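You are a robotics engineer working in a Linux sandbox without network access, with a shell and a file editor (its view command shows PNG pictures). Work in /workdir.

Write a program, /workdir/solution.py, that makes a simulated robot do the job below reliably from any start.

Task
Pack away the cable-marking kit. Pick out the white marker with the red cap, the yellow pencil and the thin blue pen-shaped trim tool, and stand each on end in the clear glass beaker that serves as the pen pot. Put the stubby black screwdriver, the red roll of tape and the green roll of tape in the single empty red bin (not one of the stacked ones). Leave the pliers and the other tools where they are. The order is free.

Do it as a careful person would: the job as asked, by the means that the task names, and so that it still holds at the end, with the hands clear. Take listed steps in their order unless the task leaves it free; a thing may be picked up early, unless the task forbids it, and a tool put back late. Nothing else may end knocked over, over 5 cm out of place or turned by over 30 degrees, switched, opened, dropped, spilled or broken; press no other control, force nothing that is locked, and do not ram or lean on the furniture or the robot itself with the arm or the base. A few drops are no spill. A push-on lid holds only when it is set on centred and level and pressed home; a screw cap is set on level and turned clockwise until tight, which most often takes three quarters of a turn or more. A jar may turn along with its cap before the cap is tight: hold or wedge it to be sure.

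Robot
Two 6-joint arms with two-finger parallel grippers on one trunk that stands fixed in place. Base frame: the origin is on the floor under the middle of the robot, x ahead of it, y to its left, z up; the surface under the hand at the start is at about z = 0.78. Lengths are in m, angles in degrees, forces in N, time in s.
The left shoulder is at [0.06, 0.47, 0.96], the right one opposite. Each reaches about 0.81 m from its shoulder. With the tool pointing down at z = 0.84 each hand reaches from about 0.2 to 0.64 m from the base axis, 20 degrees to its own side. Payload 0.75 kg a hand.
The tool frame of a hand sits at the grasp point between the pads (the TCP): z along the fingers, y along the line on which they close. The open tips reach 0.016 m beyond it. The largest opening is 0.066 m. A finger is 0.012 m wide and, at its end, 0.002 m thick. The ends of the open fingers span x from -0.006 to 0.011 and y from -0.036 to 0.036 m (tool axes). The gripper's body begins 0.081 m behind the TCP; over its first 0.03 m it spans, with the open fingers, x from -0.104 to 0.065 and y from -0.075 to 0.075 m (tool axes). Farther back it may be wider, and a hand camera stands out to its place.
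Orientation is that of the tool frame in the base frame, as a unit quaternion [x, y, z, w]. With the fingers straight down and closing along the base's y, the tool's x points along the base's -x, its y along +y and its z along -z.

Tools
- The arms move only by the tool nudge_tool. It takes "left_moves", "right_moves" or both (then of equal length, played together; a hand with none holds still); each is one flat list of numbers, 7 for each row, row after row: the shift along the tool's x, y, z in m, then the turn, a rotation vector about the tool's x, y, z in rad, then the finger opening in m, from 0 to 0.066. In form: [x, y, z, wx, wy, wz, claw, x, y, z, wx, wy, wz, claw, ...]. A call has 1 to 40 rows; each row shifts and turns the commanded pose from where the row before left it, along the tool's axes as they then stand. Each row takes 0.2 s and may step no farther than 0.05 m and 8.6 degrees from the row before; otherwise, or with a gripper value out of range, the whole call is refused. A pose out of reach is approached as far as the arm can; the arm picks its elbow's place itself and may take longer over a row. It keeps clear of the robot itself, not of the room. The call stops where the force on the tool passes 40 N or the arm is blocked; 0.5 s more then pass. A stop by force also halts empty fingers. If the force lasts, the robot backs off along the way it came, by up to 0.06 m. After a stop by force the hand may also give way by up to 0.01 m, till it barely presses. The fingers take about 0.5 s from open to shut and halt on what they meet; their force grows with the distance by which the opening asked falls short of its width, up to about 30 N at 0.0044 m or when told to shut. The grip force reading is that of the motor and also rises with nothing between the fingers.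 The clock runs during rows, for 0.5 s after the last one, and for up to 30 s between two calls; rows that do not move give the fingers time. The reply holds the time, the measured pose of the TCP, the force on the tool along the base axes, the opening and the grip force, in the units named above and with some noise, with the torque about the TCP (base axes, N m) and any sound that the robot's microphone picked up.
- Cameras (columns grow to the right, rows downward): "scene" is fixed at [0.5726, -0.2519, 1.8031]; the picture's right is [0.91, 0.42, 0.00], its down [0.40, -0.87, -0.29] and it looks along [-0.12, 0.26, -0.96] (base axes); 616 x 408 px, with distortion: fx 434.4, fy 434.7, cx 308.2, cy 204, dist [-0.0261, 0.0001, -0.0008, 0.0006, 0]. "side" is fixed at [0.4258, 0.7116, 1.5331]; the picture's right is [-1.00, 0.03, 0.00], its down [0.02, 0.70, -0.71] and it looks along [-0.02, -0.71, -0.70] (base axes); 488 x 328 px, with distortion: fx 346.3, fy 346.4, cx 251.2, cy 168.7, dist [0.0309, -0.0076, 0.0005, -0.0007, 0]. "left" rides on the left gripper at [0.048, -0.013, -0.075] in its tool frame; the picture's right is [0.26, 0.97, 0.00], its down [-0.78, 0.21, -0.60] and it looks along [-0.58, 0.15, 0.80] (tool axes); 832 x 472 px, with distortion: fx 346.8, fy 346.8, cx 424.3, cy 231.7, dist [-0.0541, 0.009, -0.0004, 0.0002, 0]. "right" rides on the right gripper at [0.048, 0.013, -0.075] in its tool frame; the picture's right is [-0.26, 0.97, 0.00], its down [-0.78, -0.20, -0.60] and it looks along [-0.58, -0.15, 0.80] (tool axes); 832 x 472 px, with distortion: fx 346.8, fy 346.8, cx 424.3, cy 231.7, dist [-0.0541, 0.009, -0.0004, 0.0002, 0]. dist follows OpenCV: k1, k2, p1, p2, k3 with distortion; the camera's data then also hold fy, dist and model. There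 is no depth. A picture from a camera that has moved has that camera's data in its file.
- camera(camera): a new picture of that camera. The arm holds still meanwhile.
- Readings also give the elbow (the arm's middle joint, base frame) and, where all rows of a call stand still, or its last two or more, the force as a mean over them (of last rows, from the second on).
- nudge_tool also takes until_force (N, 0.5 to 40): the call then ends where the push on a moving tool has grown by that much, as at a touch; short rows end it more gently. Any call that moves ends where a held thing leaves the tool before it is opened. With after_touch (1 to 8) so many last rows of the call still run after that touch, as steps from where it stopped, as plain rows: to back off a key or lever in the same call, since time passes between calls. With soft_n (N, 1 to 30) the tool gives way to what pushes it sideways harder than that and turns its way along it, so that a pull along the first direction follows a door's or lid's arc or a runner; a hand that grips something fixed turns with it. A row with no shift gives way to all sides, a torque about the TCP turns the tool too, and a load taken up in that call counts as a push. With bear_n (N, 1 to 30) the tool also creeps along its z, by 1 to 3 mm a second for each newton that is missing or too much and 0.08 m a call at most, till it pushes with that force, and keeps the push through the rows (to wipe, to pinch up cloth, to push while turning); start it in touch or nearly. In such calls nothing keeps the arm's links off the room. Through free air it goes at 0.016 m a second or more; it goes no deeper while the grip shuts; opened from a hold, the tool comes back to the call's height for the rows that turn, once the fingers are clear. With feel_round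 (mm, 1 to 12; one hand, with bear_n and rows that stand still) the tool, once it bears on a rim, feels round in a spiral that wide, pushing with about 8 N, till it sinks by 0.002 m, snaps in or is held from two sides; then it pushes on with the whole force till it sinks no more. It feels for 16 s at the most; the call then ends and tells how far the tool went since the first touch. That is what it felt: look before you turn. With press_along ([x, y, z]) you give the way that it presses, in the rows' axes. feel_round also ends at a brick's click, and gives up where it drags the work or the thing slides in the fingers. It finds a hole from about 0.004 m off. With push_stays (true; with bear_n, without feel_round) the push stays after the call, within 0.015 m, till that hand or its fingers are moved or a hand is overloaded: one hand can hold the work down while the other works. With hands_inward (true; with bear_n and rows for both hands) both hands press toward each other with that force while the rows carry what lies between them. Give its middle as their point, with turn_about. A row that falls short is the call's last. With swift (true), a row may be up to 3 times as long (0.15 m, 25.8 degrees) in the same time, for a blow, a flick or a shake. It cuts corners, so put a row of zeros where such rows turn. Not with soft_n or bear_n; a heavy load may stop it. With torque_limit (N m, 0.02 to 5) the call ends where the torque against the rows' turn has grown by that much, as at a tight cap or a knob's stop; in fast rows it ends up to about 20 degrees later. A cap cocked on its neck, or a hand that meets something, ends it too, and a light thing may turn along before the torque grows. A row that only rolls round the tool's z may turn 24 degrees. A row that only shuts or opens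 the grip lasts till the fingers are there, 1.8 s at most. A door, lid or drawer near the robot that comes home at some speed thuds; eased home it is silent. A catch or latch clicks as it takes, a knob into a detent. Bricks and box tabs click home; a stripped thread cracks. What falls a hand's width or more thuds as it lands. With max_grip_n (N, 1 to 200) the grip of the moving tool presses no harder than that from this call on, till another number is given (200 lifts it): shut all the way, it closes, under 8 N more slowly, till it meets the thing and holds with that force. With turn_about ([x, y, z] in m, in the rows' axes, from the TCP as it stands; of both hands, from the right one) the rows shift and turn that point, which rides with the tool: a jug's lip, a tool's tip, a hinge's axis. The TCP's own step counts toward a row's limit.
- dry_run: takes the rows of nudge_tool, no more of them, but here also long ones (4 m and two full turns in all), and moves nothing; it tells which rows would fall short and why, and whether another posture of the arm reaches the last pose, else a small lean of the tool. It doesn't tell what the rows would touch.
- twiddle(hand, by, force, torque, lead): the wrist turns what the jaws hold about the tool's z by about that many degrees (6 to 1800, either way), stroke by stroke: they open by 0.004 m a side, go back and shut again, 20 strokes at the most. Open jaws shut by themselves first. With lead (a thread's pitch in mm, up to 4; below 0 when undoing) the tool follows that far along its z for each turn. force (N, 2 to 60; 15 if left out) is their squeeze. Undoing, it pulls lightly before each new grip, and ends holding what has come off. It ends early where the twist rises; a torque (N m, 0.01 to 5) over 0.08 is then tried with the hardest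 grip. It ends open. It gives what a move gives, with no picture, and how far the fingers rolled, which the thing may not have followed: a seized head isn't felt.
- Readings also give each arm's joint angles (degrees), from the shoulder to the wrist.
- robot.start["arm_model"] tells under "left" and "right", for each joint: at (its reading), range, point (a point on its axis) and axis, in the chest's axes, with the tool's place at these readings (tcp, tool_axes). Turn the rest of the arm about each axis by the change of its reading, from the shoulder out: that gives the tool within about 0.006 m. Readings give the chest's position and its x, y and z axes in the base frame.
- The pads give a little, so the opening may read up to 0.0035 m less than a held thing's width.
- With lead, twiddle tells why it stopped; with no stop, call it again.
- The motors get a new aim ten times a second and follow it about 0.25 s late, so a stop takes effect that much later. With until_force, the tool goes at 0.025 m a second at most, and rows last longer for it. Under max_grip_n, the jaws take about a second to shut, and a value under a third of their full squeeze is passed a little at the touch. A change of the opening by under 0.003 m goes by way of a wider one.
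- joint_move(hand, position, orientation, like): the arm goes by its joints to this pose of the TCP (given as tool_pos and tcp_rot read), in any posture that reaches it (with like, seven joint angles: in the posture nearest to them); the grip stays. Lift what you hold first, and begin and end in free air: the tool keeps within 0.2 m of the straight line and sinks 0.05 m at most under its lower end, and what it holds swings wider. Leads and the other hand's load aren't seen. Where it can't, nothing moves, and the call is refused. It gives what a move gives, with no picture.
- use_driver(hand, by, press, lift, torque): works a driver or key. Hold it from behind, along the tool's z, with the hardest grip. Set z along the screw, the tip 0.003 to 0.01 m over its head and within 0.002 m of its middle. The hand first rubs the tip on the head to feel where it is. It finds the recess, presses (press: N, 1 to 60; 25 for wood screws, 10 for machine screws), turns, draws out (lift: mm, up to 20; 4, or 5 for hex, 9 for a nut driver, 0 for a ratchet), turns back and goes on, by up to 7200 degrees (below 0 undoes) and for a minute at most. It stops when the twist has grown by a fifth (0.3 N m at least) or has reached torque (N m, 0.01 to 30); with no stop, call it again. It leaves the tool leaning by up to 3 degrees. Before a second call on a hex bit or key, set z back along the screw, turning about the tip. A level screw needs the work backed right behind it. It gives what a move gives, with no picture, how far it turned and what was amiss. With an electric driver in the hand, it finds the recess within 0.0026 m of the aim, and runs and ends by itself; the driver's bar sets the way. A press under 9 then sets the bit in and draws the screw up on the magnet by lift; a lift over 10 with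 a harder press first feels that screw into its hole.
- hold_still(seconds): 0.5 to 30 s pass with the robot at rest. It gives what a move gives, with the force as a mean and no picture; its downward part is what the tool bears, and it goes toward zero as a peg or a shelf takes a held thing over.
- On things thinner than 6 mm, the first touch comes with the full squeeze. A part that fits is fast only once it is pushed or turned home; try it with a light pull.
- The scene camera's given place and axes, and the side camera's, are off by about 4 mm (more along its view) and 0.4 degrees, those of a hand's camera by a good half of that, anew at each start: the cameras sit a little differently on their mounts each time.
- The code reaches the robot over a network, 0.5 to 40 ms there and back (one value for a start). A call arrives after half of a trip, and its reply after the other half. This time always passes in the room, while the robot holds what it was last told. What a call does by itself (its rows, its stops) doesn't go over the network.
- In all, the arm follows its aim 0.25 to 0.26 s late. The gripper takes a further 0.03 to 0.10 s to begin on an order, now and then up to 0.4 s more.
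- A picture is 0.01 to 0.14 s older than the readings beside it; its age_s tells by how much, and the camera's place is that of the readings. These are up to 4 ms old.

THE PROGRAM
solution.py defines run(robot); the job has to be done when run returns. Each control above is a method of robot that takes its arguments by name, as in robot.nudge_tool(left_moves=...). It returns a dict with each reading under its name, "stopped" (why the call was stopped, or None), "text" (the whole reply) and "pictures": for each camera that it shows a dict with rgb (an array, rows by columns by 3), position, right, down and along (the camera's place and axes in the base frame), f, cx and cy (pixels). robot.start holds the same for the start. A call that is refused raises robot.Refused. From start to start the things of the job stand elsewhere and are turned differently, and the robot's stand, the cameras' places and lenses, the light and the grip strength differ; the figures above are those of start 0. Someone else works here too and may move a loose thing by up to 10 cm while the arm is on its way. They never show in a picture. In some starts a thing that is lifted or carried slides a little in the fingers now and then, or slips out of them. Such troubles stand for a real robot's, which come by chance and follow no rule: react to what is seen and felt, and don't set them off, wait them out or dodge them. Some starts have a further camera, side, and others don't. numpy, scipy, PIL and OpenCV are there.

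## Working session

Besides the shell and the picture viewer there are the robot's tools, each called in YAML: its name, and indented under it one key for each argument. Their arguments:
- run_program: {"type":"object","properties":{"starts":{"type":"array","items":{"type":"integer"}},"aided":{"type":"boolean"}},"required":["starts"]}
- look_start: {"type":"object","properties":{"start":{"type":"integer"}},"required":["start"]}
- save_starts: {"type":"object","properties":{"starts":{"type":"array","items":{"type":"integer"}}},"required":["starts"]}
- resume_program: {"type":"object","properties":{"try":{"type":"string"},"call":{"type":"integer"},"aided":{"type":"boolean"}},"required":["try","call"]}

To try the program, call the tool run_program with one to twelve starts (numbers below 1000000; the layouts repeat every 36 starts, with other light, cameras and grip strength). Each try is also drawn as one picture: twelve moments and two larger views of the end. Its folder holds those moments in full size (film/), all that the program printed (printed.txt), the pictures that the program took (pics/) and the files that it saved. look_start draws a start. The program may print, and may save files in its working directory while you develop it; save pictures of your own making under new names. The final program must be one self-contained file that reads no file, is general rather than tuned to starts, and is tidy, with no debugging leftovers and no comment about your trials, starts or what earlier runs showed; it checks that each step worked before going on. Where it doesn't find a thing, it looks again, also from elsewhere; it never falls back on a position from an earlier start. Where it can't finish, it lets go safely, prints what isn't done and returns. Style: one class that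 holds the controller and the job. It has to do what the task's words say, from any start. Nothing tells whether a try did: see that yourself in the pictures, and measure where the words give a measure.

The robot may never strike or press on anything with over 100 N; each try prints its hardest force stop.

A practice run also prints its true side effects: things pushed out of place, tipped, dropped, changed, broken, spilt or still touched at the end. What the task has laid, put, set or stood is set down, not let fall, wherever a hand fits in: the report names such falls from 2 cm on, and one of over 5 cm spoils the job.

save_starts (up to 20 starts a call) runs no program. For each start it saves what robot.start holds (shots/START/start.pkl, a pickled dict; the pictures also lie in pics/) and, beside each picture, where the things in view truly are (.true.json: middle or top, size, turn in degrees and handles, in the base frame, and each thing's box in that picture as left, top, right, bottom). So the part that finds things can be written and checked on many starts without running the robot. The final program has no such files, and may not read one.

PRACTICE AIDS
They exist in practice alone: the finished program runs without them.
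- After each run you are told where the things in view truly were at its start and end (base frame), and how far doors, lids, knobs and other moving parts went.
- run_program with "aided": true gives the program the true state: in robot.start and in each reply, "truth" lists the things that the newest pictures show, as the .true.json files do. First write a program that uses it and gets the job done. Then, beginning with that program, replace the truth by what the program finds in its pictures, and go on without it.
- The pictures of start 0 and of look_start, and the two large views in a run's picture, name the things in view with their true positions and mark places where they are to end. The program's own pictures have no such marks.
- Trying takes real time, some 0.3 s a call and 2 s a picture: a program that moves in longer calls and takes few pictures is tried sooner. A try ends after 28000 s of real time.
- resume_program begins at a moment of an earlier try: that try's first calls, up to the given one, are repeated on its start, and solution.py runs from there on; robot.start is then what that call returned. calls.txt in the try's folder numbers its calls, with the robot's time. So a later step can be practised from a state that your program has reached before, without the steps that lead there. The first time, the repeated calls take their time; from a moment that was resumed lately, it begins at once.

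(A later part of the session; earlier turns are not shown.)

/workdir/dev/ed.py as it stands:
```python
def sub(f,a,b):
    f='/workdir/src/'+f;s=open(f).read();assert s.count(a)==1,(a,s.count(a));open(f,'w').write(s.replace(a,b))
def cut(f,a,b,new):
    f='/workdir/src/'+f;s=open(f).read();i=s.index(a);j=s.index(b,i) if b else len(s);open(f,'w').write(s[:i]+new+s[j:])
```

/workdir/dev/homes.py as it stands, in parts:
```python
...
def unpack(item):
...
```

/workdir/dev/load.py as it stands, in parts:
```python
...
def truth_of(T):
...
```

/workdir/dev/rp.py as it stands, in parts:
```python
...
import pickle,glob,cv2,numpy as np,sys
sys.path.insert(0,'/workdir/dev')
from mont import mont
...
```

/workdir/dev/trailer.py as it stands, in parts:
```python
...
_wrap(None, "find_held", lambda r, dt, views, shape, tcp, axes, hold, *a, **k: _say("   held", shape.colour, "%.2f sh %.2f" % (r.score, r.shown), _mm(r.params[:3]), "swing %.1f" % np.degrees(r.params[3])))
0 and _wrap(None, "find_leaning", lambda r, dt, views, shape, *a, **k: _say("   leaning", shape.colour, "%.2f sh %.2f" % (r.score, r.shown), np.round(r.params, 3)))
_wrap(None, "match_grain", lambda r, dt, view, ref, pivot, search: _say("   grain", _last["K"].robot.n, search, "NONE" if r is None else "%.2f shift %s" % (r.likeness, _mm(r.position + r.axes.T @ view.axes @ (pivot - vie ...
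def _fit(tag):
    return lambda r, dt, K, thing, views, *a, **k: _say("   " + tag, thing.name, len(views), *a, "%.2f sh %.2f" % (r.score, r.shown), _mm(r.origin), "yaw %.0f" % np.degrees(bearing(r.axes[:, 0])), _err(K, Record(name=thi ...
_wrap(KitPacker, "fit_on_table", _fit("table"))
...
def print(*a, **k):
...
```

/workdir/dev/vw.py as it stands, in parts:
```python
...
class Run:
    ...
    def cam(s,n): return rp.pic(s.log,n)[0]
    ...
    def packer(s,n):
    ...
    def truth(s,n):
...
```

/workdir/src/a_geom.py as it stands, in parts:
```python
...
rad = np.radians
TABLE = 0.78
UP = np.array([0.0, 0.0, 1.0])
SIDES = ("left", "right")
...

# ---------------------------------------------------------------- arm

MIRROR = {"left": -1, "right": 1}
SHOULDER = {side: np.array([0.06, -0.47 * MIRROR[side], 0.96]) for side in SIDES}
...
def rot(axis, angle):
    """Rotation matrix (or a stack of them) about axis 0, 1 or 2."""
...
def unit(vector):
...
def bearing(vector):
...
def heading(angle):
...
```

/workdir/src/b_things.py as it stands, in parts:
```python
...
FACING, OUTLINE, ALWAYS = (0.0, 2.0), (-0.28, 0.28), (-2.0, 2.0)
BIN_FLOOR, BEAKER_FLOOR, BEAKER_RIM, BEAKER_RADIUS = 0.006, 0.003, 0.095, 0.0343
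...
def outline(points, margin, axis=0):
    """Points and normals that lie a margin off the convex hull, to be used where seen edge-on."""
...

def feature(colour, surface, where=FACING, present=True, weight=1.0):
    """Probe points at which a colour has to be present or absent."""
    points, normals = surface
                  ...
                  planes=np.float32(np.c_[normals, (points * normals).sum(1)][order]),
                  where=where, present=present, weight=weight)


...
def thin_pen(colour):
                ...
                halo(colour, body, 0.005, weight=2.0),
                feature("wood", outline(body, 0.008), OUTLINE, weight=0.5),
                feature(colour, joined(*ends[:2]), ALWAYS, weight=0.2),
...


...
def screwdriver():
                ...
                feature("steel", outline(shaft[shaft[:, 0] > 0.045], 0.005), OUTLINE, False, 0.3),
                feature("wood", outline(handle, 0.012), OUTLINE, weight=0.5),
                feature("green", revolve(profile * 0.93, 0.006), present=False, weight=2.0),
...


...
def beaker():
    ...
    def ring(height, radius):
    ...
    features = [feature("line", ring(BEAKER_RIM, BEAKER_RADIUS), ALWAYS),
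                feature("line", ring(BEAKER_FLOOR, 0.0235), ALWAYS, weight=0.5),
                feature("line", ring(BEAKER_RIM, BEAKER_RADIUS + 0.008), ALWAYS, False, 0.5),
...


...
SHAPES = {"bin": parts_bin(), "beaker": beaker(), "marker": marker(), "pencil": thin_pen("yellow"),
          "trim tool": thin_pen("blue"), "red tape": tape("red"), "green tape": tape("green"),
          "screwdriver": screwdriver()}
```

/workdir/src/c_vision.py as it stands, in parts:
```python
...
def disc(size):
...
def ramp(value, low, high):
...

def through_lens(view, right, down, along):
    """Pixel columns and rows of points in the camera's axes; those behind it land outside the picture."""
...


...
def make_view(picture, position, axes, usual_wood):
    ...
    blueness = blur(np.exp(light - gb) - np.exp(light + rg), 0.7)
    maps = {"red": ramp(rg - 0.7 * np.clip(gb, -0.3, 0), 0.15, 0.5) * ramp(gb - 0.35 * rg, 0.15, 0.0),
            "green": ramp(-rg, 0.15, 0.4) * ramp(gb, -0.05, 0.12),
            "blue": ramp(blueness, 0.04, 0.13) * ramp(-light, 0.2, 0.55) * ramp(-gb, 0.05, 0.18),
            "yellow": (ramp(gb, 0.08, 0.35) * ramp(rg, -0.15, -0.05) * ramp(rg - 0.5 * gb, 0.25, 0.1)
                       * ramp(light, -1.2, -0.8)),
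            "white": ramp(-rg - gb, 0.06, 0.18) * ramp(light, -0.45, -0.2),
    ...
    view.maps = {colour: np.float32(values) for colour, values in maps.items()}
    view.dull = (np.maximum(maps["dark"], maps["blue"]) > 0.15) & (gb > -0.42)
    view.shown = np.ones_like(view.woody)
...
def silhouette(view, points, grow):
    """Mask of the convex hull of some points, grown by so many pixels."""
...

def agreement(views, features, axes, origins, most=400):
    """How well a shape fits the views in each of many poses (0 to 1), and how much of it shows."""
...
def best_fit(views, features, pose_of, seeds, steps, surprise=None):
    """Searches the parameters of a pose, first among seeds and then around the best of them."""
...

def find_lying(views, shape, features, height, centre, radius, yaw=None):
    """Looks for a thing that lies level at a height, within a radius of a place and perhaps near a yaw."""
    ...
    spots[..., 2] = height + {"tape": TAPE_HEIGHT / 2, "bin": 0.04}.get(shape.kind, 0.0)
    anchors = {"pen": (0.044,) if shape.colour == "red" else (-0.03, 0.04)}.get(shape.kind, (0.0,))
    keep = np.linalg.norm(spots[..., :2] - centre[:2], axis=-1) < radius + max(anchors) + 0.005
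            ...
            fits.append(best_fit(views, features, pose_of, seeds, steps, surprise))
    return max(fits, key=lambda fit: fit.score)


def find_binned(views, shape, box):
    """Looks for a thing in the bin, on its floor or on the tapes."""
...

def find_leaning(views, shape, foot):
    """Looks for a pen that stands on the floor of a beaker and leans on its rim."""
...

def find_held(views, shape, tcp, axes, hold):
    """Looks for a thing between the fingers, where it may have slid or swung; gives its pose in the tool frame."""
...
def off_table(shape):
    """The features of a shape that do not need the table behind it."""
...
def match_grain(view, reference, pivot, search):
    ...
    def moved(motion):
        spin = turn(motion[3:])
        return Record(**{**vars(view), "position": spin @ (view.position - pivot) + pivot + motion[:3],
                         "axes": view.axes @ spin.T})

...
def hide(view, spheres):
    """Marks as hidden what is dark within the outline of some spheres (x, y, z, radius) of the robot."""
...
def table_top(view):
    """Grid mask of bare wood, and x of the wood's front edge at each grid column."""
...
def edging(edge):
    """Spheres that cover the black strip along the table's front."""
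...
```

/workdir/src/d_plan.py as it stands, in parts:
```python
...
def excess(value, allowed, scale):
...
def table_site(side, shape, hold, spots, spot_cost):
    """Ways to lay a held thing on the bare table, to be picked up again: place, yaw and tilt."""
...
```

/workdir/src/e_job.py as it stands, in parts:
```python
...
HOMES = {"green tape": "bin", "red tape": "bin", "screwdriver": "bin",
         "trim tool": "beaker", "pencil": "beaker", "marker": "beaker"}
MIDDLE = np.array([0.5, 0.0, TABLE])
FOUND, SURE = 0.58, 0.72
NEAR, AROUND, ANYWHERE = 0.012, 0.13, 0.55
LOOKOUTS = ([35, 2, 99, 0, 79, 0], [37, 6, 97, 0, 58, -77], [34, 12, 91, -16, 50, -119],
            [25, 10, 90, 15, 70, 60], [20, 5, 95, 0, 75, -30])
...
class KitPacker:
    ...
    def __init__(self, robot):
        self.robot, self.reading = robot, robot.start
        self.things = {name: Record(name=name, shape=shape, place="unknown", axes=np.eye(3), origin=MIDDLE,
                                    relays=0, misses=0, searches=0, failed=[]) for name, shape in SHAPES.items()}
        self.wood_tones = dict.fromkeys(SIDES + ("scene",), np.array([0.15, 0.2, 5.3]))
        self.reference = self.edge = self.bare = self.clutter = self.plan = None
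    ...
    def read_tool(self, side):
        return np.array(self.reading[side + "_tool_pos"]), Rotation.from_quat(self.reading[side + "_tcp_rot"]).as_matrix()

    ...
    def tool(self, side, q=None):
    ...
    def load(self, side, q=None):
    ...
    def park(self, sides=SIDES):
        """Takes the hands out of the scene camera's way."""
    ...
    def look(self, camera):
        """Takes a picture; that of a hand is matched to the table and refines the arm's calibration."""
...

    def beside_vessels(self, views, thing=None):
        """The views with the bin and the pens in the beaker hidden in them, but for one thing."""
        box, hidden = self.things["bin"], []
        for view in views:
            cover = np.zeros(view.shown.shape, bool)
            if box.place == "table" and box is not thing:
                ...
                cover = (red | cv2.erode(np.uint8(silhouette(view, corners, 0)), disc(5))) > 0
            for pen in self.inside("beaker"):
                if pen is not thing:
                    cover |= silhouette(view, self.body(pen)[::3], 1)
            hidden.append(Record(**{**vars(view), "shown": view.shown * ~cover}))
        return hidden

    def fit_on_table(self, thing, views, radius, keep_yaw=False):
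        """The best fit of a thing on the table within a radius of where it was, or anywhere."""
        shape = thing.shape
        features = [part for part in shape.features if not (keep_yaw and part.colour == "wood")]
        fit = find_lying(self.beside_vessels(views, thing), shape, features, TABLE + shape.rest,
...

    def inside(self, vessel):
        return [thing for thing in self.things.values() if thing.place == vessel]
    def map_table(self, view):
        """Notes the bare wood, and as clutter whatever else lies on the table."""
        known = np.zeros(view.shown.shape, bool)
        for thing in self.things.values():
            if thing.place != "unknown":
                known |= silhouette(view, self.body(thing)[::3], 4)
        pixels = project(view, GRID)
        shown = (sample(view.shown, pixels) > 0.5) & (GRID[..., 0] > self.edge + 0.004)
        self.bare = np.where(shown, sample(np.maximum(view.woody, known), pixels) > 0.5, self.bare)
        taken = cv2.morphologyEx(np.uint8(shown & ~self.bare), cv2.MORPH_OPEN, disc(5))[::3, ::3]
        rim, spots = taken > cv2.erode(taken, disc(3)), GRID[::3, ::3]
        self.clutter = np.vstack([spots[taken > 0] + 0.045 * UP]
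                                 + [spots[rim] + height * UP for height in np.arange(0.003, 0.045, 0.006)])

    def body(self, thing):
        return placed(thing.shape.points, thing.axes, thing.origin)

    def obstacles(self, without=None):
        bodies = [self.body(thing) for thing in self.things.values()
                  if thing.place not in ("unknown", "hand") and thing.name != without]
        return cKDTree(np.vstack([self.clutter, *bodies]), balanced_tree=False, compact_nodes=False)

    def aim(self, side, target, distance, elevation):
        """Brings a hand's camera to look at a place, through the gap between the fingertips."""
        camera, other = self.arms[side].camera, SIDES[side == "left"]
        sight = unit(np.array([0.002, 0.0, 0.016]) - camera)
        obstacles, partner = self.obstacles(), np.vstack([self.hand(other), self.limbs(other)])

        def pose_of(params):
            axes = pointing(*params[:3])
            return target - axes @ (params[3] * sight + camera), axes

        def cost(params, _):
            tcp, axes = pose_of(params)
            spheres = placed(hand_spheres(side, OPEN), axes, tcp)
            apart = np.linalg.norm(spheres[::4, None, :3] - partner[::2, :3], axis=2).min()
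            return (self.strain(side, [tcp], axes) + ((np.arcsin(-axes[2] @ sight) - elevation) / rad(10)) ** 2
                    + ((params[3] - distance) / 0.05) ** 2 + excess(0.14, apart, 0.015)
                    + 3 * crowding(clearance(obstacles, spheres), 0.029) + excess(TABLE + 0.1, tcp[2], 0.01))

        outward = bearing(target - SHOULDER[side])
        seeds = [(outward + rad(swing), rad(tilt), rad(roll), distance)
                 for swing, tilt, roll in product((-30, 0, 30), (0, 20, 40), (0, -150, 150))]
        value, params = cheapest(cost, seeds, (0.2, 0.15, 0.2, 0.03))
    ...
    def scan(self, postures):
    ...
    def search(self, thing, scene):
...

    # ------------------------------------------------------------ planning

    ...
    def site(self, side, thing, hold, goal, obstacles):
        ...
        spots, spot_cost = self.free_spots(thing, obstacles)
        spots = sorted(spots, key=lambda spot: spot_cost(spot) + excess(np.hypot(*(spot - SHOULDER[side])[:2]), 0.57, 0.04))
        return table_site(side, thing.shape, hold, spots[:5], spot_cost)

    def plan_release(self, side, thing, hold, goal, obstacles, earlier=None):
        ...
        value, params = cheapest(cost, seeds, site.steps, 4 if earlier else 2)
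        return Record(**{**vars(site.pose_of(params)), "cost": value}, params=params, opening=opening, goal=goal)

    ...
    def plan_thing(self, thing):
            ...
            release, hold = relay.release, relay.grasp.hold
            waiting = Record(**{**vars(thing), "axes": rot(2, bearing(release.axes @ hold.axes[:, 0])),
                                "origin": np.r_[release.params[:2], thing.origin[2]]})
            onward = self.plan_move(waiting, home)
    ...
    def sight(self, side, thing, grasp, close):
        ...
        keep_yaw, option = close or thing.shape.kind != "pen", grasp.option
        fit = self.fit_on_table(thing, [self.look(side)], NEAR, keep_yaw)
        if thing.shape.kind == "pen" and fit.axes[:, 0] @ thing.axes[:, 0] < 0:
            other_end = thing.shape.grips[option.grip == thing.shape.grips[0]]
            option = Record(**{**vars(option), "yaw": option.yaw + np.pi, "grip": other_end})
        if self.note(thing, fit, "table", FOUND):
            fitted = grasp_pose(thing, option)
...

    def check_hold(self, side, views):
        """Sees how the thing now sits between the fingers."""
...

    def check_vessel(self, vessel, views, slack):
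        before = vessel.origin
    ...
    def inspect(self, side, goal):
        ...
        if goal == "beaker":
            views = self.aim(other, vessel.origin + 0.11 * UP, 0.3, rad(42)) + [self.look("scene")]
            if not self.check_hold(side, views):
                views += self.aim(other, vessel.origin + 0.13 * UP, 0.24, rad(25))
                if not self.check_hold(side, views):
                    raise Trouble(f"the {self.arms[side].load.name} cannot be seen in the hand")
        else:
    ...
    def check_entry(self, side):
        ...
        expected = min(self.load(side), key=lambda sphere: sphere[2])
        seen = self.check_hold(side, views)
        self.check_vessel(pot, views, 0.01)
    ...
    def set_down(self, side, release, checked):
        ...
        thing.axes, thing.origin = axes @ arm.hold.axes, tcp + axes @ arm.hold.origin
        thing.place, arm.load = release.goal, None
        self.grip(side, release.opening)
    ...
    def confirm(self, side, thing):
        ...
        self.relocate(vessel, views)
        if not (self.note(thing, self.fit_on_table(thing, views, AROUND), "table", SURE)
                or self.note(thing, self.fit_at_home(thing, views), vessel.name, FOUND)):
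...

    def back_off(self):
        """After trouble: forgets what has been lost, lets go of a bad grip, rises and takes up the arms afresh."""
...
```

View /workdir/view/a.png

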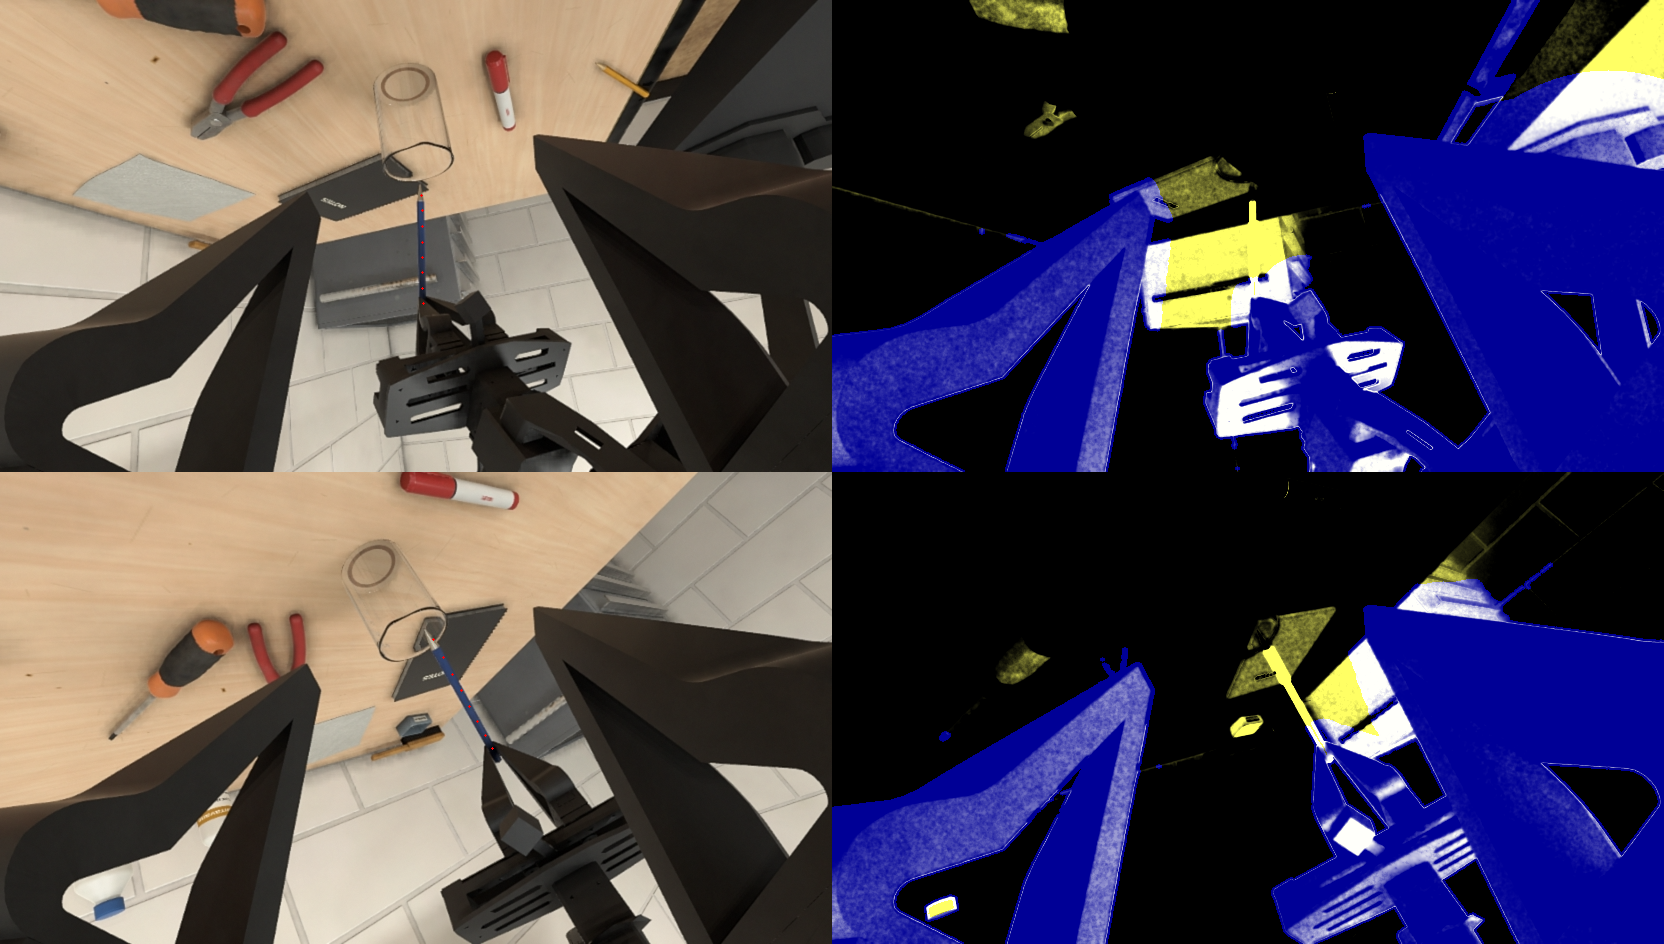

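```bash
cd /workdir && echo "big shifts:"; grep -H "held .* sh " runs/01[01]_*/log.txt | python3 -c "
import sys,re
for l in sys.stdin:
    m=re.search(r'\[(.*)\] swing (.*)',l);v=[float(x) for x in m.group(1).split()]
    if max(map(abs,v))>5 or abs(float(m.group(2)))>5:print(l.strip()[5:].replace('/log.txt:   held',''))
"; echo "survey weak:"; for f in runs/01[01]_*/log.txt; do awk -v f=$f '/TAKE_STOCK/{exit} /table .* 5 0.55/{print f,$0}' $f; done | cut -c6-140; cat dev/load.py; cd dev; python3 -c "
from load import *
import pickle
w={}
for s in range(36):
    T=truth(s) if 'truth' in dir() else None
    break
print([k for k in dir() if not k.startswith('_') and k.islower()][:0])
"
```

```text
big shifts:
survey weak:
011_start25/log.txt    table screwdriver 5 0.55 0.54 sh 0.38 [ 666.5 -433.   796.5] yaw 100 err [391 -82   0] tilt 0 2.0s
011_start31/log.txt    table trim tool 5 0.55 0.84 sh 1.00 [286.9   4.5 783. ] yaw -107 err [-8 -2  0] tilt 0 3.1s
011_start32/log.txt    table trim tool 5 0.55 0.89 sh 1.00 [315.7  13.4 783. ] yaw 81 err [-13   4   0] tilt 0 5.8s
import glob,pickle,numpy as np,time,sys,cv2
G={'__name__':'sol'}
for f in sorted(glob.glob('/workdir/src/*.py')): exec(compile(open(f).read(),f,'exec'),G)
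globals().update({k:v for k,v in G.items() if not k.startswith('__')})
def truth_of(T):
    o={}
    for t in T:
        n={'marker pen':'marker','lab beaker':'beaker','pencil':'pencil','trim tool':'trim tool','stubby screwdriver':'screwdriver','stacking parts bin':'bin'}.get(t['name'])
        c=np.array(t['centre']);y=np.radians(t.get('yaw',0))
        if t['name']=='insulating tape':n='green tape' if c[1]>0 else 'red tape'
        if n is None or (n=='bin' and c[1]<-.5):continue
        if n in('pencil','trim tool'):y+=np.pi/2
        if n=='screwdriver':c=c-.026*heading(y)
        if n=='beaker':c=c+.0022*heading(y)
        c[2]=.78+SHAPES[n].rest;o[n]=(c,y)
    return o
def axes_of(p): return np.array([p['right'],p['down'],p['along']])
def q_of(rep,side): return np.radians(np.array(rep[side+'_joint angles'])[[0,1,3,4,5,6]])
def arm_spheres(side,q,op):
    e,w,p,R=links(side,q);h=hand_spheres(side,op)
    line=np.vstack([np.linspace(SHOULDER[side],e,10),np.linspace(e,w,10)])
    return np.vstack([np.c_[h[:,:3]@R.T+p,h[:,3]+.04],np.c_[line,np.full(20,.08)]])
def own_spheres(side,p,op):
    q=G['CAM'][side];Rc=axes_of(p);R=Rc.T@q[1];t=p['position']-R@q[0];h=hand_spheres(side,op)
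    return np.c_[h[:,:3]@R.T+t,h[:,3]+.004]
d=pickle.load(open('/workdir/shots/0/start.pkl','rb'));G['CAM']={}
for s in SIDES:
    R=Rotation.from_quat(d[s+'_tcp_rot']).as_matrix();p=d['pictures'][s];G['CAM'][s]=(R.T@(p['position']-d[s+'_tool_pos']),axes_of(p)@R)
[]Traceback (most recent call last):
  File "<string>", line 5, in <module>
    if max(map(abs,v))>5 or abs(float(m.group(2)))>5:print(l.strip()[5:].replace('/log.txt:   held',''))
                                ~~~~~^^^^^^^^^^^^
ValueError: could not convert string to float: '-0.9 [0.]'
```

```bash
cd /workdir && grep -H "held .* sh " runs/011_*/log.txt | python3 -c "
import sys,re
for l in sys.stdin:
    m=re.search(r'\[(.*)\] swing (\S*)',l);v=[float(x) for x in m.group(1).split()]
    if max(map(abs,v))>4 or abs(float(m.group(2)))>5:print(l.strip()[5:].replace('/log.txt:   held',''))
"; cd dev; ls ../shots/0 ../shots/0/pics; cat > t10.py <<'E'
from load import *
import json
w={}
for s in range(36):
    T=[]
    for f in glob.glob('/workdir/shots/%d/**/*scene*.true.json'%s,recursive=True):
        j=json.load(open(f));T+=j if isinstance(j,list) else j.get('things',j)
    for n,(c,y) in truth_of(T).items():
        d=min(np.hypot(*(c-SHOULDER[k])[:2]) for k in SIDES);w.setdefault(n,[]).append((d,c[0],c[1]))
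for n,v in w.items():print(n,len(v),np.round(np.min(v,0),2),np.round(np.max(v,0),2))
E
python3 t10.py
```

```text
011_start22 blue 0.92 sh 0.70 [-5.5 -1.   0.5] swing 1.1
011_start23 blue 0.94 sh 0.75 [ 4.5 -2.3 -0.8] swing -1.3
011_start25 yellow 0.83 sh 0.82 [ 4.7  2.6 -2. ] swing -2.8
011_start30 blue 0.61 sh 0.62 [-5.3 -8.2  0. ] swing -32.2
011_start30 blue 0.73 sh 0.74 [10.   6.9 -4.2] swing 9.9
011_start30 yellow 0.90 sh 0.50 [ 0. -1.  1.] swing -6.6
011_start32 yellow 0.95 sh 0.87 [ 4.2 -1.2 -0.2] swing 0.9
011_start33 blue 0.91 sh 0.81 [ 7.5 -1.9  0.8] swing -0.3
../shots/0:
pics
start.pkl

../shots/0/pics:
000_left.json
000_left.png
000_left.true.json
000_right.json
000_right.png
000_right.true.json
000_scene.json
000_scene.png
000_scene.true.json
000_side.json
000_side.png
000_side.true.json
marker 36 [0.31 0.32 0.11] [0.58 0.59 0.37]
beaker 36 [ 0.47  0.4  -0.06] [0.7  0.61 0.2 ]
pencil 36 [ 0.28  0.27 -0.  ] [0.56 0.56 0.33]
trim tool 36 [ 0.38  0.27 -0.1 ] [0.63 0.55 0.17]
screwdriver 36 [ 0.24  0.25 -0.44] [ 0.54  0.52 -0.16]
bin 36 [ 0.41  0.32 -0.19] [ 0.68  0.59 -0.02]
red tape 36 [ 0.39  0.4  -0.42] [ 0.58  0.59 -0.15]
green tape 36 [0.51 0.51 0.12] [0.71 0.72 0.26]
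```

```bash
cd /workdir && cp -r src /tmp/src_011 && cd dev && cat > /tmp/e1.py <<'E'
import sys;sys.path.insert(0,'/workdir/dev')
from ed import *
# features only used in wide searches
sub('b_things.py','''def feature(colour, surface, where=FACING, present=True, weight=1.0):
    """Probe points at which a colour has to be present or absent."""''','''def feature(colour, surface, where=FACING, present=True, weight=1.0, hint=False):
    """Probe points at which a colour has to be present or absent; a hint only serves to tell things apart."""''')
sub('b_things.py','where=where, present=present, weight=weight)','where=where, present=present, weight=weight, hint=hint)')
sub('b_things.py','feature("wood", outline(body, 0.008), OUTLINE, weight=0.5)','feature("wood", outline(body, 0.008), OUTLINE, weight=0.5, hint=True)')
sub('b_things.py','feature("wood", outline(handle, 0.012), OUTLINE, weight=0.5)','feature("wood", outline(handle, 0.012), OUTLINE, weight=0.5, hint=True)')
sub('b_things.py','feature("line", ring(BEAKER_FLOOR, 0.0235), ALWAYS, weight=0.5)','feature("line", ring(BEAKER_FLOOR, 0.0235), ALWAYS, weight=0.5, hint=True)')
sub('e_job.py','if not (keep_yaw and part.colour == "wood")]','if not (keep_yaw and part.hint)]')
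# colour against wide backgrounds
sub('c_vision.py','''def through_lens(''','''def above_background(image):
    """What stands out from any wide patch that it lies in."""
    return image - np.maximum(cv2.morphologyEx(image, cv2.MORPH_OPEN, np.ones((35, 35), np.uint8)), 0)


def through_lens(''')
sub('c_vision.py','''    maps = {"red"''','''    bluish = ramp(-light, 0.2, 0.55) * ramp(-gb, 0.05, 0.18)
    maps = {"red"''')
sub('c_vision.py','''"blue": ramp(blueness, 0.04, 0.13) * ramp(-light, 0.2, 0.55) * ramp(-gb, 0.05, 0.18),
            "yellow": (ramp(gb, 0.08, 0.35) * ramp(rg, -0.15, -0.05) * ramp(rg - 0.5 * gb, 0.25, 0.1)
                       * ramp(light, -1.2, -0.8)),''','''"blue": ramp(above_background(blueness), 0.04, 0.13) * bluish,
            "yellow": (ramp(above_background(np.ascontiguousarray(gb)), 0.08, 0.35) * ramp(rg, -0.15, -0.05)
                       * ramp(rg - 0.5 * gb, 0.25, 0.1) * ramp(light, -1.2, -0.8)),''')
sub('c_vision.py','np.maximum(maps["dark"], maps["blue"]) > 0.15','np.maximum(maps["dark"], ramp(blueness, 0.04, 0.13) * bluish) > 0.15')
sub('c_vision.py','''(-0.03, 0.04)}.get(shape.kind, (0.0,))''','''(-0.03, 0.04),
               "screwdriver": (0.0, 0.025)}.get(shape.kind, (0.0,))''')
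cut('c_vision.py','def find_leaning','def find_held','''def find_standing(views, shape, centre):
    """Looks for a pen that stands on the floor of a beaker and passes through its rim."""
    radius = shape.spheres[0, 3]

    def inside(places, height):
        spread = np.maximum(np.linalg.norm(places, axis=1, keepdims=True) / (0.0325 - radius), 1)
        return centre + np.c_[places / spread, np.full(len(places), height)]

    def pose_of(params):
        foot = inside(params[:, :2], BEAKER_FLOOR + radius / 3)
        upward = unit(inside(params[:, 2:4], BEAKER_RIM) - foot)
        along, across = upward * params[:, 4:], heading(bearing(upward) + np.pi / 2)
        return np.dstack([along, across, np.cross(along, across)]), foot + shape.half * upward

    places = [place for place in product(np.arange(-0.03, 0.031, 0.005), repeat=2) if np.hypot(*place) < 0.035 - radius]
    seeds = np.array([(*foot, *top, sense) for foot, top, sense in product(places, places, (-1, 1))])
    return best_fit(views, off_table(shape), pose_of, seeds, (0.002, 0.002, 0.002, 0.002, 0.0))


''')
cut('e_job.py','    def beside_vessels','    def inside','''    def beside_vessels(self, views, thing):
        """The views with the bin and the pens in the beaker hidden in them, but for one thing."""
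        box, hidden = self.things["bin"], []
        for view in views:
            cover = np.zeros(view.shown.shape, bool)
            if box.place == "table" and box is not thing:
                corners = self.body(box)[::5]
                red = cv2.dilate(np.uint8(silhouette(view, corners, 6) & (view.maps["red"] > 0.3)), disc(3))
                cover = (red | cv2.erode(np.uint8(silhouette(view, corners, 0)), disc(5))) > 0
            for pen in self.inside("beaker"):
                if pen is not thing:
                    cover |= silhouette(view, self.body(pen)[::3], 1)
            hidden.append(changed(view, shown=view.shown * ~cover))
        return hidden

    def fit_lying(self, thing, views, radius, keep_yaw=False):
        """The best fit of a thing that lies open, within a radius of where it was or anywhere on the table."""
        shape = thing.shape
        features = [part for part in shape.features if not (keep_yaw and part.hint)]
        fit = find_lying(self.beside_vessels(views, thing), shape, features,
                         (thing.level if radius == NEAR else TABLE) + shape.rest,
                         MIDDLE if radius == ANYWHERE else thing.origin, radius,
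                         bearing(thing.axes[:, 0]) if keep_yaw else None)
        return changed(fit, place="table", score=fit.score * (1.0 if radius == NEAR else 0.7 + 0.3 * fit.shown ** 2))

    def fit_at_home(self, thing, views):
        """The best fit of a thing at its vessel; a pen across the beaker's rim counts as lying open."""
        shape, home = thing.shape, self.things[HOMES[thing.name]]
        if home.name == "bin":
            return changed(find_binned(views, shape, home), place="bin")
        views = self.beside_vessels(views, thing)
        across = find_lying(views, shape, off_table(shape), TABLE + BEAKER_RIM + shape.rest, home.origin, 0.03)
        return best(changed(find_standing(views, shape, home.origin), place="beaker"),
                    changed(across, place="table", score=across.score - 0.05))

    def note(self, thing, fit, least):
        """Takes a fit as the thing's pose if it is good enough; a vessel takes its contents along."""
        if fit.score < least:
            return False
        axes = np.eye(3) if thing.shape.kind in ("tape", "beaker") else fit.axes
        for inner in self.inside(thing.name):
            spin = axes @ thing.axes.T
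            inner.axes, inner.origin = spin @ inner.axes, fit.origin + spin @ (inner.origin - thing.origin)
        thing.axes, thing.origin, thing.place = axes, fit.origin, fit.place
        thing.level = fit.origin[2] - thing.shape.rest
        return True

    def relocate(self, thing, views):
        """Finds a thing that lies open again where it was or, if it has been moved, nearby."""
        fit = self.fit_lying(thing, views, NEAR, keep_yaw=True)
        if fit.score < SURE:
            fit = best(fit, self.fit_lying(thing, views, AROUND, keep_yaw=thing.name == "bin"))
        return self.note(thing, fit, FOUND)

''')
sub('a_geom.py','''# ---------------------------------------------------------------- arm
''','''def changed(record, **fields):
    return Record(**{**vars(record), **fields})


# ---------------------------------------------------------------- arm
''')
sub('c_vision.py','''def find_lying(''','''def best(*fits):
    return max(fits, key=lambda fit: fit.score)


def find_lying(''')
sub('c_vision.py','return max(fits, key=lambda fit: fit.score)\n\n\ndef find_binned','return best(*fits)\n\n\ndef find_binned')
sub('c_vision.py','''        return Record(**{**vars(view), "position": spin @ (view.position - pivot) + pivot + motion[:3],
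                         "axes": view.axes @ spin.T})''','''        return changed(view, position=spin @ (view.position - pivot) + pivot + motion[:3], axes=view.axes @ spin.T)''')
sub('e_job.py','''axes=np.eye(3), origin=MIDDLE,
                                    relays=0, misses=0, searches=0, failed=[]) for name, shape in SHAPES.items()}''','''axes=np.eye(3), origin=MIDDLE,
                                    level=TABLE, relays=0, misses=0, searches=0, failed=[])
                       for name, shape in SHAPES.items()}''')
sub('e_job.py','''        return np.array(self.reading[side + "_tool_pos"]), Rotation.from_quat(self.reading[side + "_tcp_rot"]).as_matrix()''',
'''        axes = Rotation.from_quat(self.reading[side + "_tcp_rot"]).as_matrix()
        return np.array(self.reading[side + "_tool_pos"]), axes''')
sub('e_job.py','''    def aim(self, side, target, distance, elevation):
        """Brings a hand's camera to look at a place, through the gap between the fingertips."""''','''    def aim(self, side, target, distance, elevation, along=None):
        """Brings a hand's camera to look at a place through the gap between the fingertips, if wished along a line."""''')
sub('e_job.py','''                    + ((params[3] - distance) / 0.05) ** 2 + excess(0.14, apart, 0.015)
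''','''                    + ((params[3] - distance) / 0.05) ** 2 + excess(0.14, apart, 0.015)
                    + (0.0 if along is None else excess(0.55, abs(along @ axes @ sight), 0.2))
''')
sub('e_job.py','product((-30, 0, 30), (0, 20, 40), (0, -150, 150))]','product((-45, -20, 0, 20, 45), (0, 20, 40), (0, -150, 150))]')
cut('e_job.py','''        for thing in self.things.values():
            if not self.note(thing, self.fit_on_table(thing, [scene], ANYWHERE)''','''    # ------------------------------------------------------------ planning''','''        for thing in self.things.values():
            if not self.note(thing, self.fit_lying(thing, [scene], ANYWHERE), SURE):
                self.note(thing, self.fit_lying(thing, [scene] + views[2:], ANYWHERE), SURE)
            if thing.name == "bin" and thing.place == "table":
                self.note(thing, self.fit_lying(thing, [scene] + views, NEAR), FOUND)
        self.map_table(scene)

    def close_look(self, place, elevation=rad(75)):
        """A picture of a place from the nearer hand, if that is free."""
        side = min(SIDES, key=lambda side: np.linalg.norm(place - SHOULDER[side]))
        views = [] if self.arms[side].load else self.aim(side, place, 0.28, elevation)
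        self.park()
        return views

    def search(self, thing, scene):
        """Looks for a lost thing at its vessel and then all over the table, closely at each likely place."""
        thing.searches += 1
        home, at_home, views = self.things.get(HOMES.get(thing.name)), Record(score=0.0), [scene]
        if home and home.place == "table":
            close = self.close_look(home.origin, rad(50 if home.name == "beaker" else 75))
            at_home = self.fit_at_home(thing, close + [scene])
            if self.note(thing, at_home, SURE):
                return
        ruled_out = []
        for attempt in range(5):
            if attempt == 1:
                views += self.close_look(thing.origin)
            elif attempt == 2:
                views += self.scan(LOOKOUTS)
            guess = self.fit_lying(thing, [without(view, ruled_out) for view in views], ANYWHERE)
            suspect = changed(thing, axes=guess.axes, origin=guess.origin, level=TABLE)
            if guess.score > FAINT:
                if self.note(thing, self.fit_lying(suspect, self.close_look(guess.origin) + [scene], NEAR), SURE):
                    return
                ruled_out.append(self.body(suspect))
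        self.park()
        self.note(thing, at_home, FOUND)

    def take_stock(self):
        """With the hands out of the way, brings the places of all things up to date, also of those put away."""
        self.park()
        scene = self.look("scene")
        for thing in self.things.values():
            if thing.place == "table" and not self.relocate(thing, [scene]):
                thing.place = "unknown"
            if thing.place not in ("table", "hand"):
                self.note(thing, self.fit_lying(thing, [scene], ANYWHERE), SURE if thing.place == "unknown" else PLAIN)
        self.map_table(scene)
        for thing in self.things.values():
            if thing.place == "unknown" and thing.searches < 3:
                self.search(thing, scene)
                self.map_table(scene)

''')
sub('e_job.py','FOUND, SURE = 0.58, 0.72','FAINT, FOUND, SURE, PLAIN = 0.42, 0.58, 0.72, 0.8')
sub('c_vision.py','''def agreement(''','''def without(view, bodies):
    """The view with some bodies hidden in it."""
    return changed(view, shown=view.shown * ~np.any([silhouette(view, body[::3], 1) for body in bodies], axis=0))


def agreement(''')
sub('e_job.py','''            for pen in self.inside("beaker"):
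                if pen is not thing:
                    cover |= silhouette(view, self.body(pen)[::3], 1)
            hidden.append(changed(view, shown=view.shown * ~cover))
''','''            hidden.append(without(changed(view, shown=view.shown * ~cover), pens))
''')
sub('e_job.py','''        box, hidden = self.things["bin"], []
''','''        box, hidden = self.things["bin"], []
        pens = [self.body(pen) for pen in self.inside("beaker") if pen is not thing]
''')
sub('e_job.py','''        spots = sorted(spots, key=lambda spot: spot_cost(spot) + excess(np.hypot(*(spot - SHOULDER[side])[:2]), 0.57, 0.04))
        return table_site(side, thing.shape, hold, spots[:5], spot_cost)''','''        costs = [spot_cost(spot) + excess(np.hypot(*(spot - SHOULDER[side])[:2]), 0.57, 0.04) for spot in spots]
        return table_site(side, thing.shape, hold, spots[np.argsort(costs)[:5]], spot_cost)''')
sub('e_job.py','return Record(**{**vars(site.pose_of(params)), "cost": value}, params=params, opening=opening, goal=goal)','return changed(site.pose_of(params), cost=value, params=params, opening=opening, goal=goal)')
sub('e_job.py','''            waiting = Record(**{**vars(thing), "axes": rot(2, bearing(release.axes @ hold.axes[:, 0])),
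                                "origin": np.r_[release.params[:2], thing.origin[2]]})''','''            waiting = changed(thing, axes=rot(2, bearing(release.axes @ hold.axes[:, 0])),
                              origin=np.r_[release.params[:2], TABLE + thing.shape.rest])''')
sub('e_job.py','fit = self.fit_on_table(thing, [self.look(side)], NEAR, keep_yaw)','fit = self.fit_lying(thing, [self.look(side)], NEAR, keep_yaw)')
sub('e_job.py','option = Record(**{**vars(option), "yaw": option.yaw + np.pi, "grip": other_end})','option = changed(option, yaw=option.yaw + np.pi, grip=other_end)')
sub('e_job.py','if self.note(thing, fit, "table", FOUND):','if self.note(thing, fit, FOUND):')
cut('e_job.py','    def check_hold','    def check_vessel','''    def check_hold(self, side, views, least):
        """Sees how the thing now sits between the fingers."""
        arm = self.arms[side]
        fit = find_held(views, arm.load.shape, *self.tool(side), arm.hold)
        if fit.score > least:
            arm.hold.axes, arm.hold.origin = fit.axes, fit.origin
        return fit.score > least

''')
sub('e_job.py','''            views = self.aim(other, vessel.origin + 0.11 * UP, 0.3, rad(42)) + [self.look("scene")]
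            if not self.check_hold(side, views):
                views += self.aim(other, vessel.origin + 0.13 * UP, 0.24, rad(25))
                if not self.check_hold(side, views):
''','''            closing = self.tool(side)[1][:, 1]
            views = self.aim(other, vessel.origin + 0.11 * UP, 0.3, rad(42), closing) + [self.look("scene")]
            if not self.check_hold(side, views, SURE):
                views += self.aim(other, vessel.origin + 0.13 * UP, 0.24, rad(25), closing)
                if not self.check_hold(side, views, FOUND):
''')
sub('e_job.py','seen = self.check_hold(side, views)','seen = self.check_hold(side, views, FOUND)')
sub('e_job.py','thing.place, arm.load = release.goal, None','thing.place, thing.level, arm.load = release.goal, TABLE, None')
cut('e_job.py','''        if not (self.note(thing, self.fit_on_table(thing, views, AROUND)''','    def back_off','''        for inner in sorted(self.inside(vessel.name), key=lambda inner: inner is not thing):
            if inner is thing or vessel.name == "beaker":
                self.note(inner, self.fit_at_home(inner, views), FOUND)

''')
E
python3 /tmp/e1.py && grep -n "fit_on_table" ../src/*.py; sed -n '/def confirm/,/def back_off/p' ../src/e_job.py
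```

```text
    def confirm(self, side, thing):
        """Sees whether a thing that has been let go is in its vessel, and how the things lie there."""
        vessel = self.things[thing.place]
        if vessel.name == "bin":
            self.grip(side, OPEN)
            views = [self.look(side)]
            self.park([side])
        else:
            self.park([side])
            views = [self.look(SIDES[side == "left"])]
        views.append(self.look("scene"))
        self.relocate(vessel, views)
        for inner in sorted(self.inside(vessel.name), key=lambda inner: inner is not thing):
            if inner is thing or vessel.name == "beaker":
                self.note(inner, self.fit_at_home(inner, views), FOUND)

    def back_off(self):
```

```bash
cd /workdir/dev && cat > /tmp/e2.py <<'E'
import sys;sys.path.insert(0,'/workdir/dev')
from ed import *
cut('e_job.py','''        for inner in sorted(self.inside(vessel.name), key''','    def back_off','''        if not (self.note(thing, self.fit_lying(thing, views, AROUND), SURE)
                or self.note(thing, self.fit_at_home(thing, views), FOUND)):
            thing.place = "unknown"
        for pen in self.inside("beaker") * (vessel.name == "beaker"):
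            if pen is not thing:
                self.note(pen, self.fit_at_home(pen, views), FOUND)

''')
E
python3 /tmp/e2.py; sed -i 's/"fit_on_table"/"fit_lying"/; s/_wrap(None, "find_leaning"/_wrap(None, "find_standing"/; s/_say("   " + tag, thing.name, len(views), \*a,/_say("   " + tag, thing.name, r.place, len(views), *a,/' trailer.py
export OMP_NUM_THREADS=1; python3 homes.py '011_*' /tmp/h11.pkl; cat > t6.py <<'E'
from homes import *
D=pickle.load(open(sys.argv[1],'rb'));out='';last=None
for it in D:
    if HOMES[it[1]]!='beaker':continue
    K,vs=unpack(it);ves=K.things['beaker']
    f=K.fit_lying(ves,vs,NEAR,True);K.note(ves,f,.5)
    if it[0]!=last:out+='\n'+it[0][9:];last=it[0]
    out+=' | V%.2f'%f.score
    for n in [it[1]]+[n for n in HOMES if n!=it[1] and HOMES[n]==ves.name]:
        t=K.things[n];v2=K.beside_vessels(vs,t);t0=time.time()
        f=find_standing(v2,t.shape,ves.origin);dt=time.time()-t0;g=find_lying(v2,t.shape,off_table(t.shape),TABLE+BEAKER_RIM+t.shape.rest,ves.origin,.03)
        out+=(' %s%.0f/%.0f' if t.place==ves.name else ' (%s%.0f/%.0f)')%(n[0],f.score*100,g.score*100)
        if t.place==ves.name:f.place='beaker';K.note(t,f,.5)
print(out,dt)
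E
python3 t6.py /tmp/h11.pkl > /tmp/o6.txt & python3 holds.py '011_*' /tmp/k11.pkl; cat > t5.py <<'E'
from holds import *
D=pickle.load(open(sys.argv[1],'rb'));o='';last=None
for it in D:
    sh=SHAPES[it[1]]
    if sh.kind!='pen':continue
    K,vs,tcp,axes,hold=unpack(it)
    if it[0]!=last:o+='\n'+it[0][9:];last=it[0]
    f=find_held(vs,sh,tcp,axes,hold);b=K.fit_lying(K.things['beaker'],vs,NEAR,True)
    o+=' | %s %.0f %.0f° a%.1f V%.0f'%(it[1][0],f.score*100,np.degrees(f.params[3]),abs(unit(vs[0].position-tcp+.05*UP)@axes[:,1]),b.score*100)
print(o)
E
python3 t5.py /tmp/k11.pkl; wait; cat /tmp/o6.txt
```

```text
71
110

22 | t 92 1° a0.8 V80 | t 97 -0° a0.7 V80 | p 91 -1° a0.8 V89 | p 90 -0° a0.7 V90 | m 98 0° a0.8 V87 | m 98 -0° a0.8 V86
23 | t 94 -1° a0.8 V87 | t 97 -1° a0.7 V89 | p 86 2° a0.8 V87 | p 93 -1° a0.7 V85 | m 79 0° a0.9 V85 | m 83 -3° a0.8 V83
24 | t 80 2° a0.4 V88 | t 98 0° a0.4 V85 | p 90 1° a0.9 V87 | p 92 -0° a0.9 V87 | m 97 -1° a0.9 V87 | m 94 0° a0.9 V86
25 | t 92 1° a0.9 V83 | t 99 0° a0.9 V81 | p 83 -3° a0.9 V86 | p 89 0° a0.8 V85 | m 85 -3° a0.9 V85 | m 82 -0° a0.9 V84
26 | t 93 -0° a0.9 V85 | t 98 0° a0.8 V84 | p 89 1° a0.9 V82 | p 92 0° a0.8 V82 | m 96 0° a0.9 V81 | m 94 0° a0.8 V81
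27 | t 90 -1° a0.8 V88 | t 98 0° a0.7 V88 | p 89 0° a0.8 V87 | p 97 0° a0.8 V87 | m 83 -0° a0.9 V84 | m 88 0° a0.8 V83
28 | t 98 -1° a0.9 V84 | t 99 -0° a0.8 V83 | p 98 -1° a0.9 V81 | p 97 -0° a0.8 V81 | m 94 1° a0.9 V83 | m 97 0° a0.9 V80
29 | t 96 -2° a0.9 V90 | t 98 1° a0.8 V91 | p 95 1° a0.7 V93 | p 94 0° a0.6 V92 | m 96 4° a0.6 V88 | m 97 0° a0.6 V87
30 | t 98 -1° a0.4 V72 | t 80 28° a0.1 V74 | t 95 2° a0.1 V74 | p 92 -2° a0.4 V73 | p 90 -7° a0.4 V82 | m 86 0° a0.9 V84 | m 86 1° a0.8 V83
31 | t 95 -1° a0.9 V83 | t 97 -0° a0.8 V82 | p 92 -0° a0.8 V80 | p 94 -1° a0.8 V80 | m 98 1° a0.7 V76 | m 97 -0° a0.7 V75 | m 98 0° a0.7 V76 | m 97 -1° a0.7 V74
32 | t 94 -1° a0.9 V76 | t 98 1° a0.8 V75 | p 95 1° a0.9 V77 | p 93 -1° a0.8 V77 | m 89 1° a0.9 V82 | m 90 -1° a0.8 V83
33 | t 94 -0° a0.9 V86 | t 98 -0° a0.8 V87 | p 84 0° a0.9 V86 | p 90 1° a0.8 V87 | m 86 -1° a0.9 V85 | m 90 0° a0.8 V82

22 | V0.82 t93/76 (p26/23) (m19/17) | V0.91 p88/43 t92/47 (m16/46) | V0.86 m94/53 t25/24 p84/39
23 | V0.83 t83/59 (p30/54) (m18/58) | V0.86 p90/59 t95/59 (m16/59) | V0.88 m92/58 t32/16 p89/41
24 | V0.87 t95/75 (p57/18) (m16/47) | V0.86 p90/65 t92/68 (m16/53) | V0.89 m90/52 t98/69 p86/60
25 | V0.84 t96/69 (p34/18) (m16/52) | V0.88 p89/59 t96/71 (m17/49) | V0.89 m88/70 t96/76 p88/46
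26 | V0.83 t93/59 (p26/20) (m16/50) | V0.84 p75/32 t91/56 (m16/51) | V0.86 m86/49 t90/42 p63/54
27 | V0.86 t88/53 (p30/18) (m20/63) | V0.89 p74/30 t80/41 (m19/65) | V0.89 m90/55 t88/32 p71/42
28 | V0.81 t89/59 (p38/22) (m17/46) | V0.81 p78/49 t72/39 (m19/46) | V0.80 m94/59 t38/36 p74/25
29 | V0.91 t91/57 (p27/22) (m56/41) | V0.88 p90/48 t90/62 (m43/56) | V0.87 m89/55 t96/55 p90/56
30 | V0.82 t72/95 (p22/17) (m17/49) | V0.81 p89/61 t93/80 (m17/58) | V0.87 m88/58 t88/67 p89/73
31 | V0.83 t87/66 (p35/18) (m38/60) | V0.81 p86/67 t91/56 (m51/44) | V0.85 m95/46 t77/46 p79/41
32 | V0.77 t80/68 (p34/53) (m37/41) | V0.80 p74/54 t82/59 (m62/48) | V0.84 m91/54 t55/30 p97/62
33 | V0.87 t84/61 (p31/54) (m51/54) | V0.89 p76/31 t69/38 (m52/54) | V0.86 m85/58 t54/16 p48/26 0.5827827453613281
```

```bash
cd /workdir/dev && python3 - <<'E'
from ed import *
sub('e_job.py','score=across.score - 0.05','score=0.85 * across.score')
E
cat > t7.py <<'E'
from vw import *
for r in sys.argv[1:]:
    R=Run(r);ns=[n for n in sorted(R.V) if R.cam(n)=='scene'];o=r[9:]
    for n in (ns[0],ns[-1]):
        v=R.view(n);K=R.packer(n);o+=' ||'
        if n==ns[0]:hide(v,edging(table_top(v)[1]))
        for name,t in K.things.items():
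            f=K.fit_lying(t,[v],ANYWHERE);o+=' %s%.0f'%(name[:2],f.score*100)
            if n==ns[0]:K.note(t,f,.5)
    print(o,flush=True)
E
export OMP_NUM_THREADS=1; cd ../runs; A=$(ls -d 010_* 009_*); B=$(ls -d 011_* 008_*); cd ../dev; python3 t7.py $A > /tmp/a.txt & python3 t7.py $B > /tmp/b.txt; wait; cat /tmp/a.txt /tmp/b.txt
```

```text
Traceback (most recent call last):
  File "/workdir/dev/t7.py", line 3, in <module>
    R=Run(r);ns=[n for n in sorted(R.V) if R.cam(n)=='scene'];o=r[9:]
  File "/workdir/dev/vw.py", line 6, in __init__
    s.start,s.log=rp.load(r);s.V=pickle.load(open(rp.folder(r)+'/views.pkl','rb'));s.name=r
                                             ~~~~^^^^^^^^^^^^^^^^^^^^^^^^^^^^^^^^
FileNotFoundError: [Errno 2] No such file or directory: '/workdir/runs/008_start0/views.pkl'
Traceback (most recent call last):
  File "/workdir/dev/t7.py", line 3, in <module>
    R=Run(r);ns=[n for n in sorted(R.V) if R.cam(n)=='scene'];o=r[9:]
  File "/workdir/dev/vw.py", line 6, in __init__
    s.start,s.log=rp.load(r);s.V=pickle.load(open(rp.folder(r)+'/views.pkl','rb'));s.name=r
                                             ~~~~^^^^^^^^^^^^^^^^^^^^^^^^^^^^^^^^
FileNotFoundError: [Errno 2] No such file or directory: '/workdir/runs/009_start2/views.pkl'
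```

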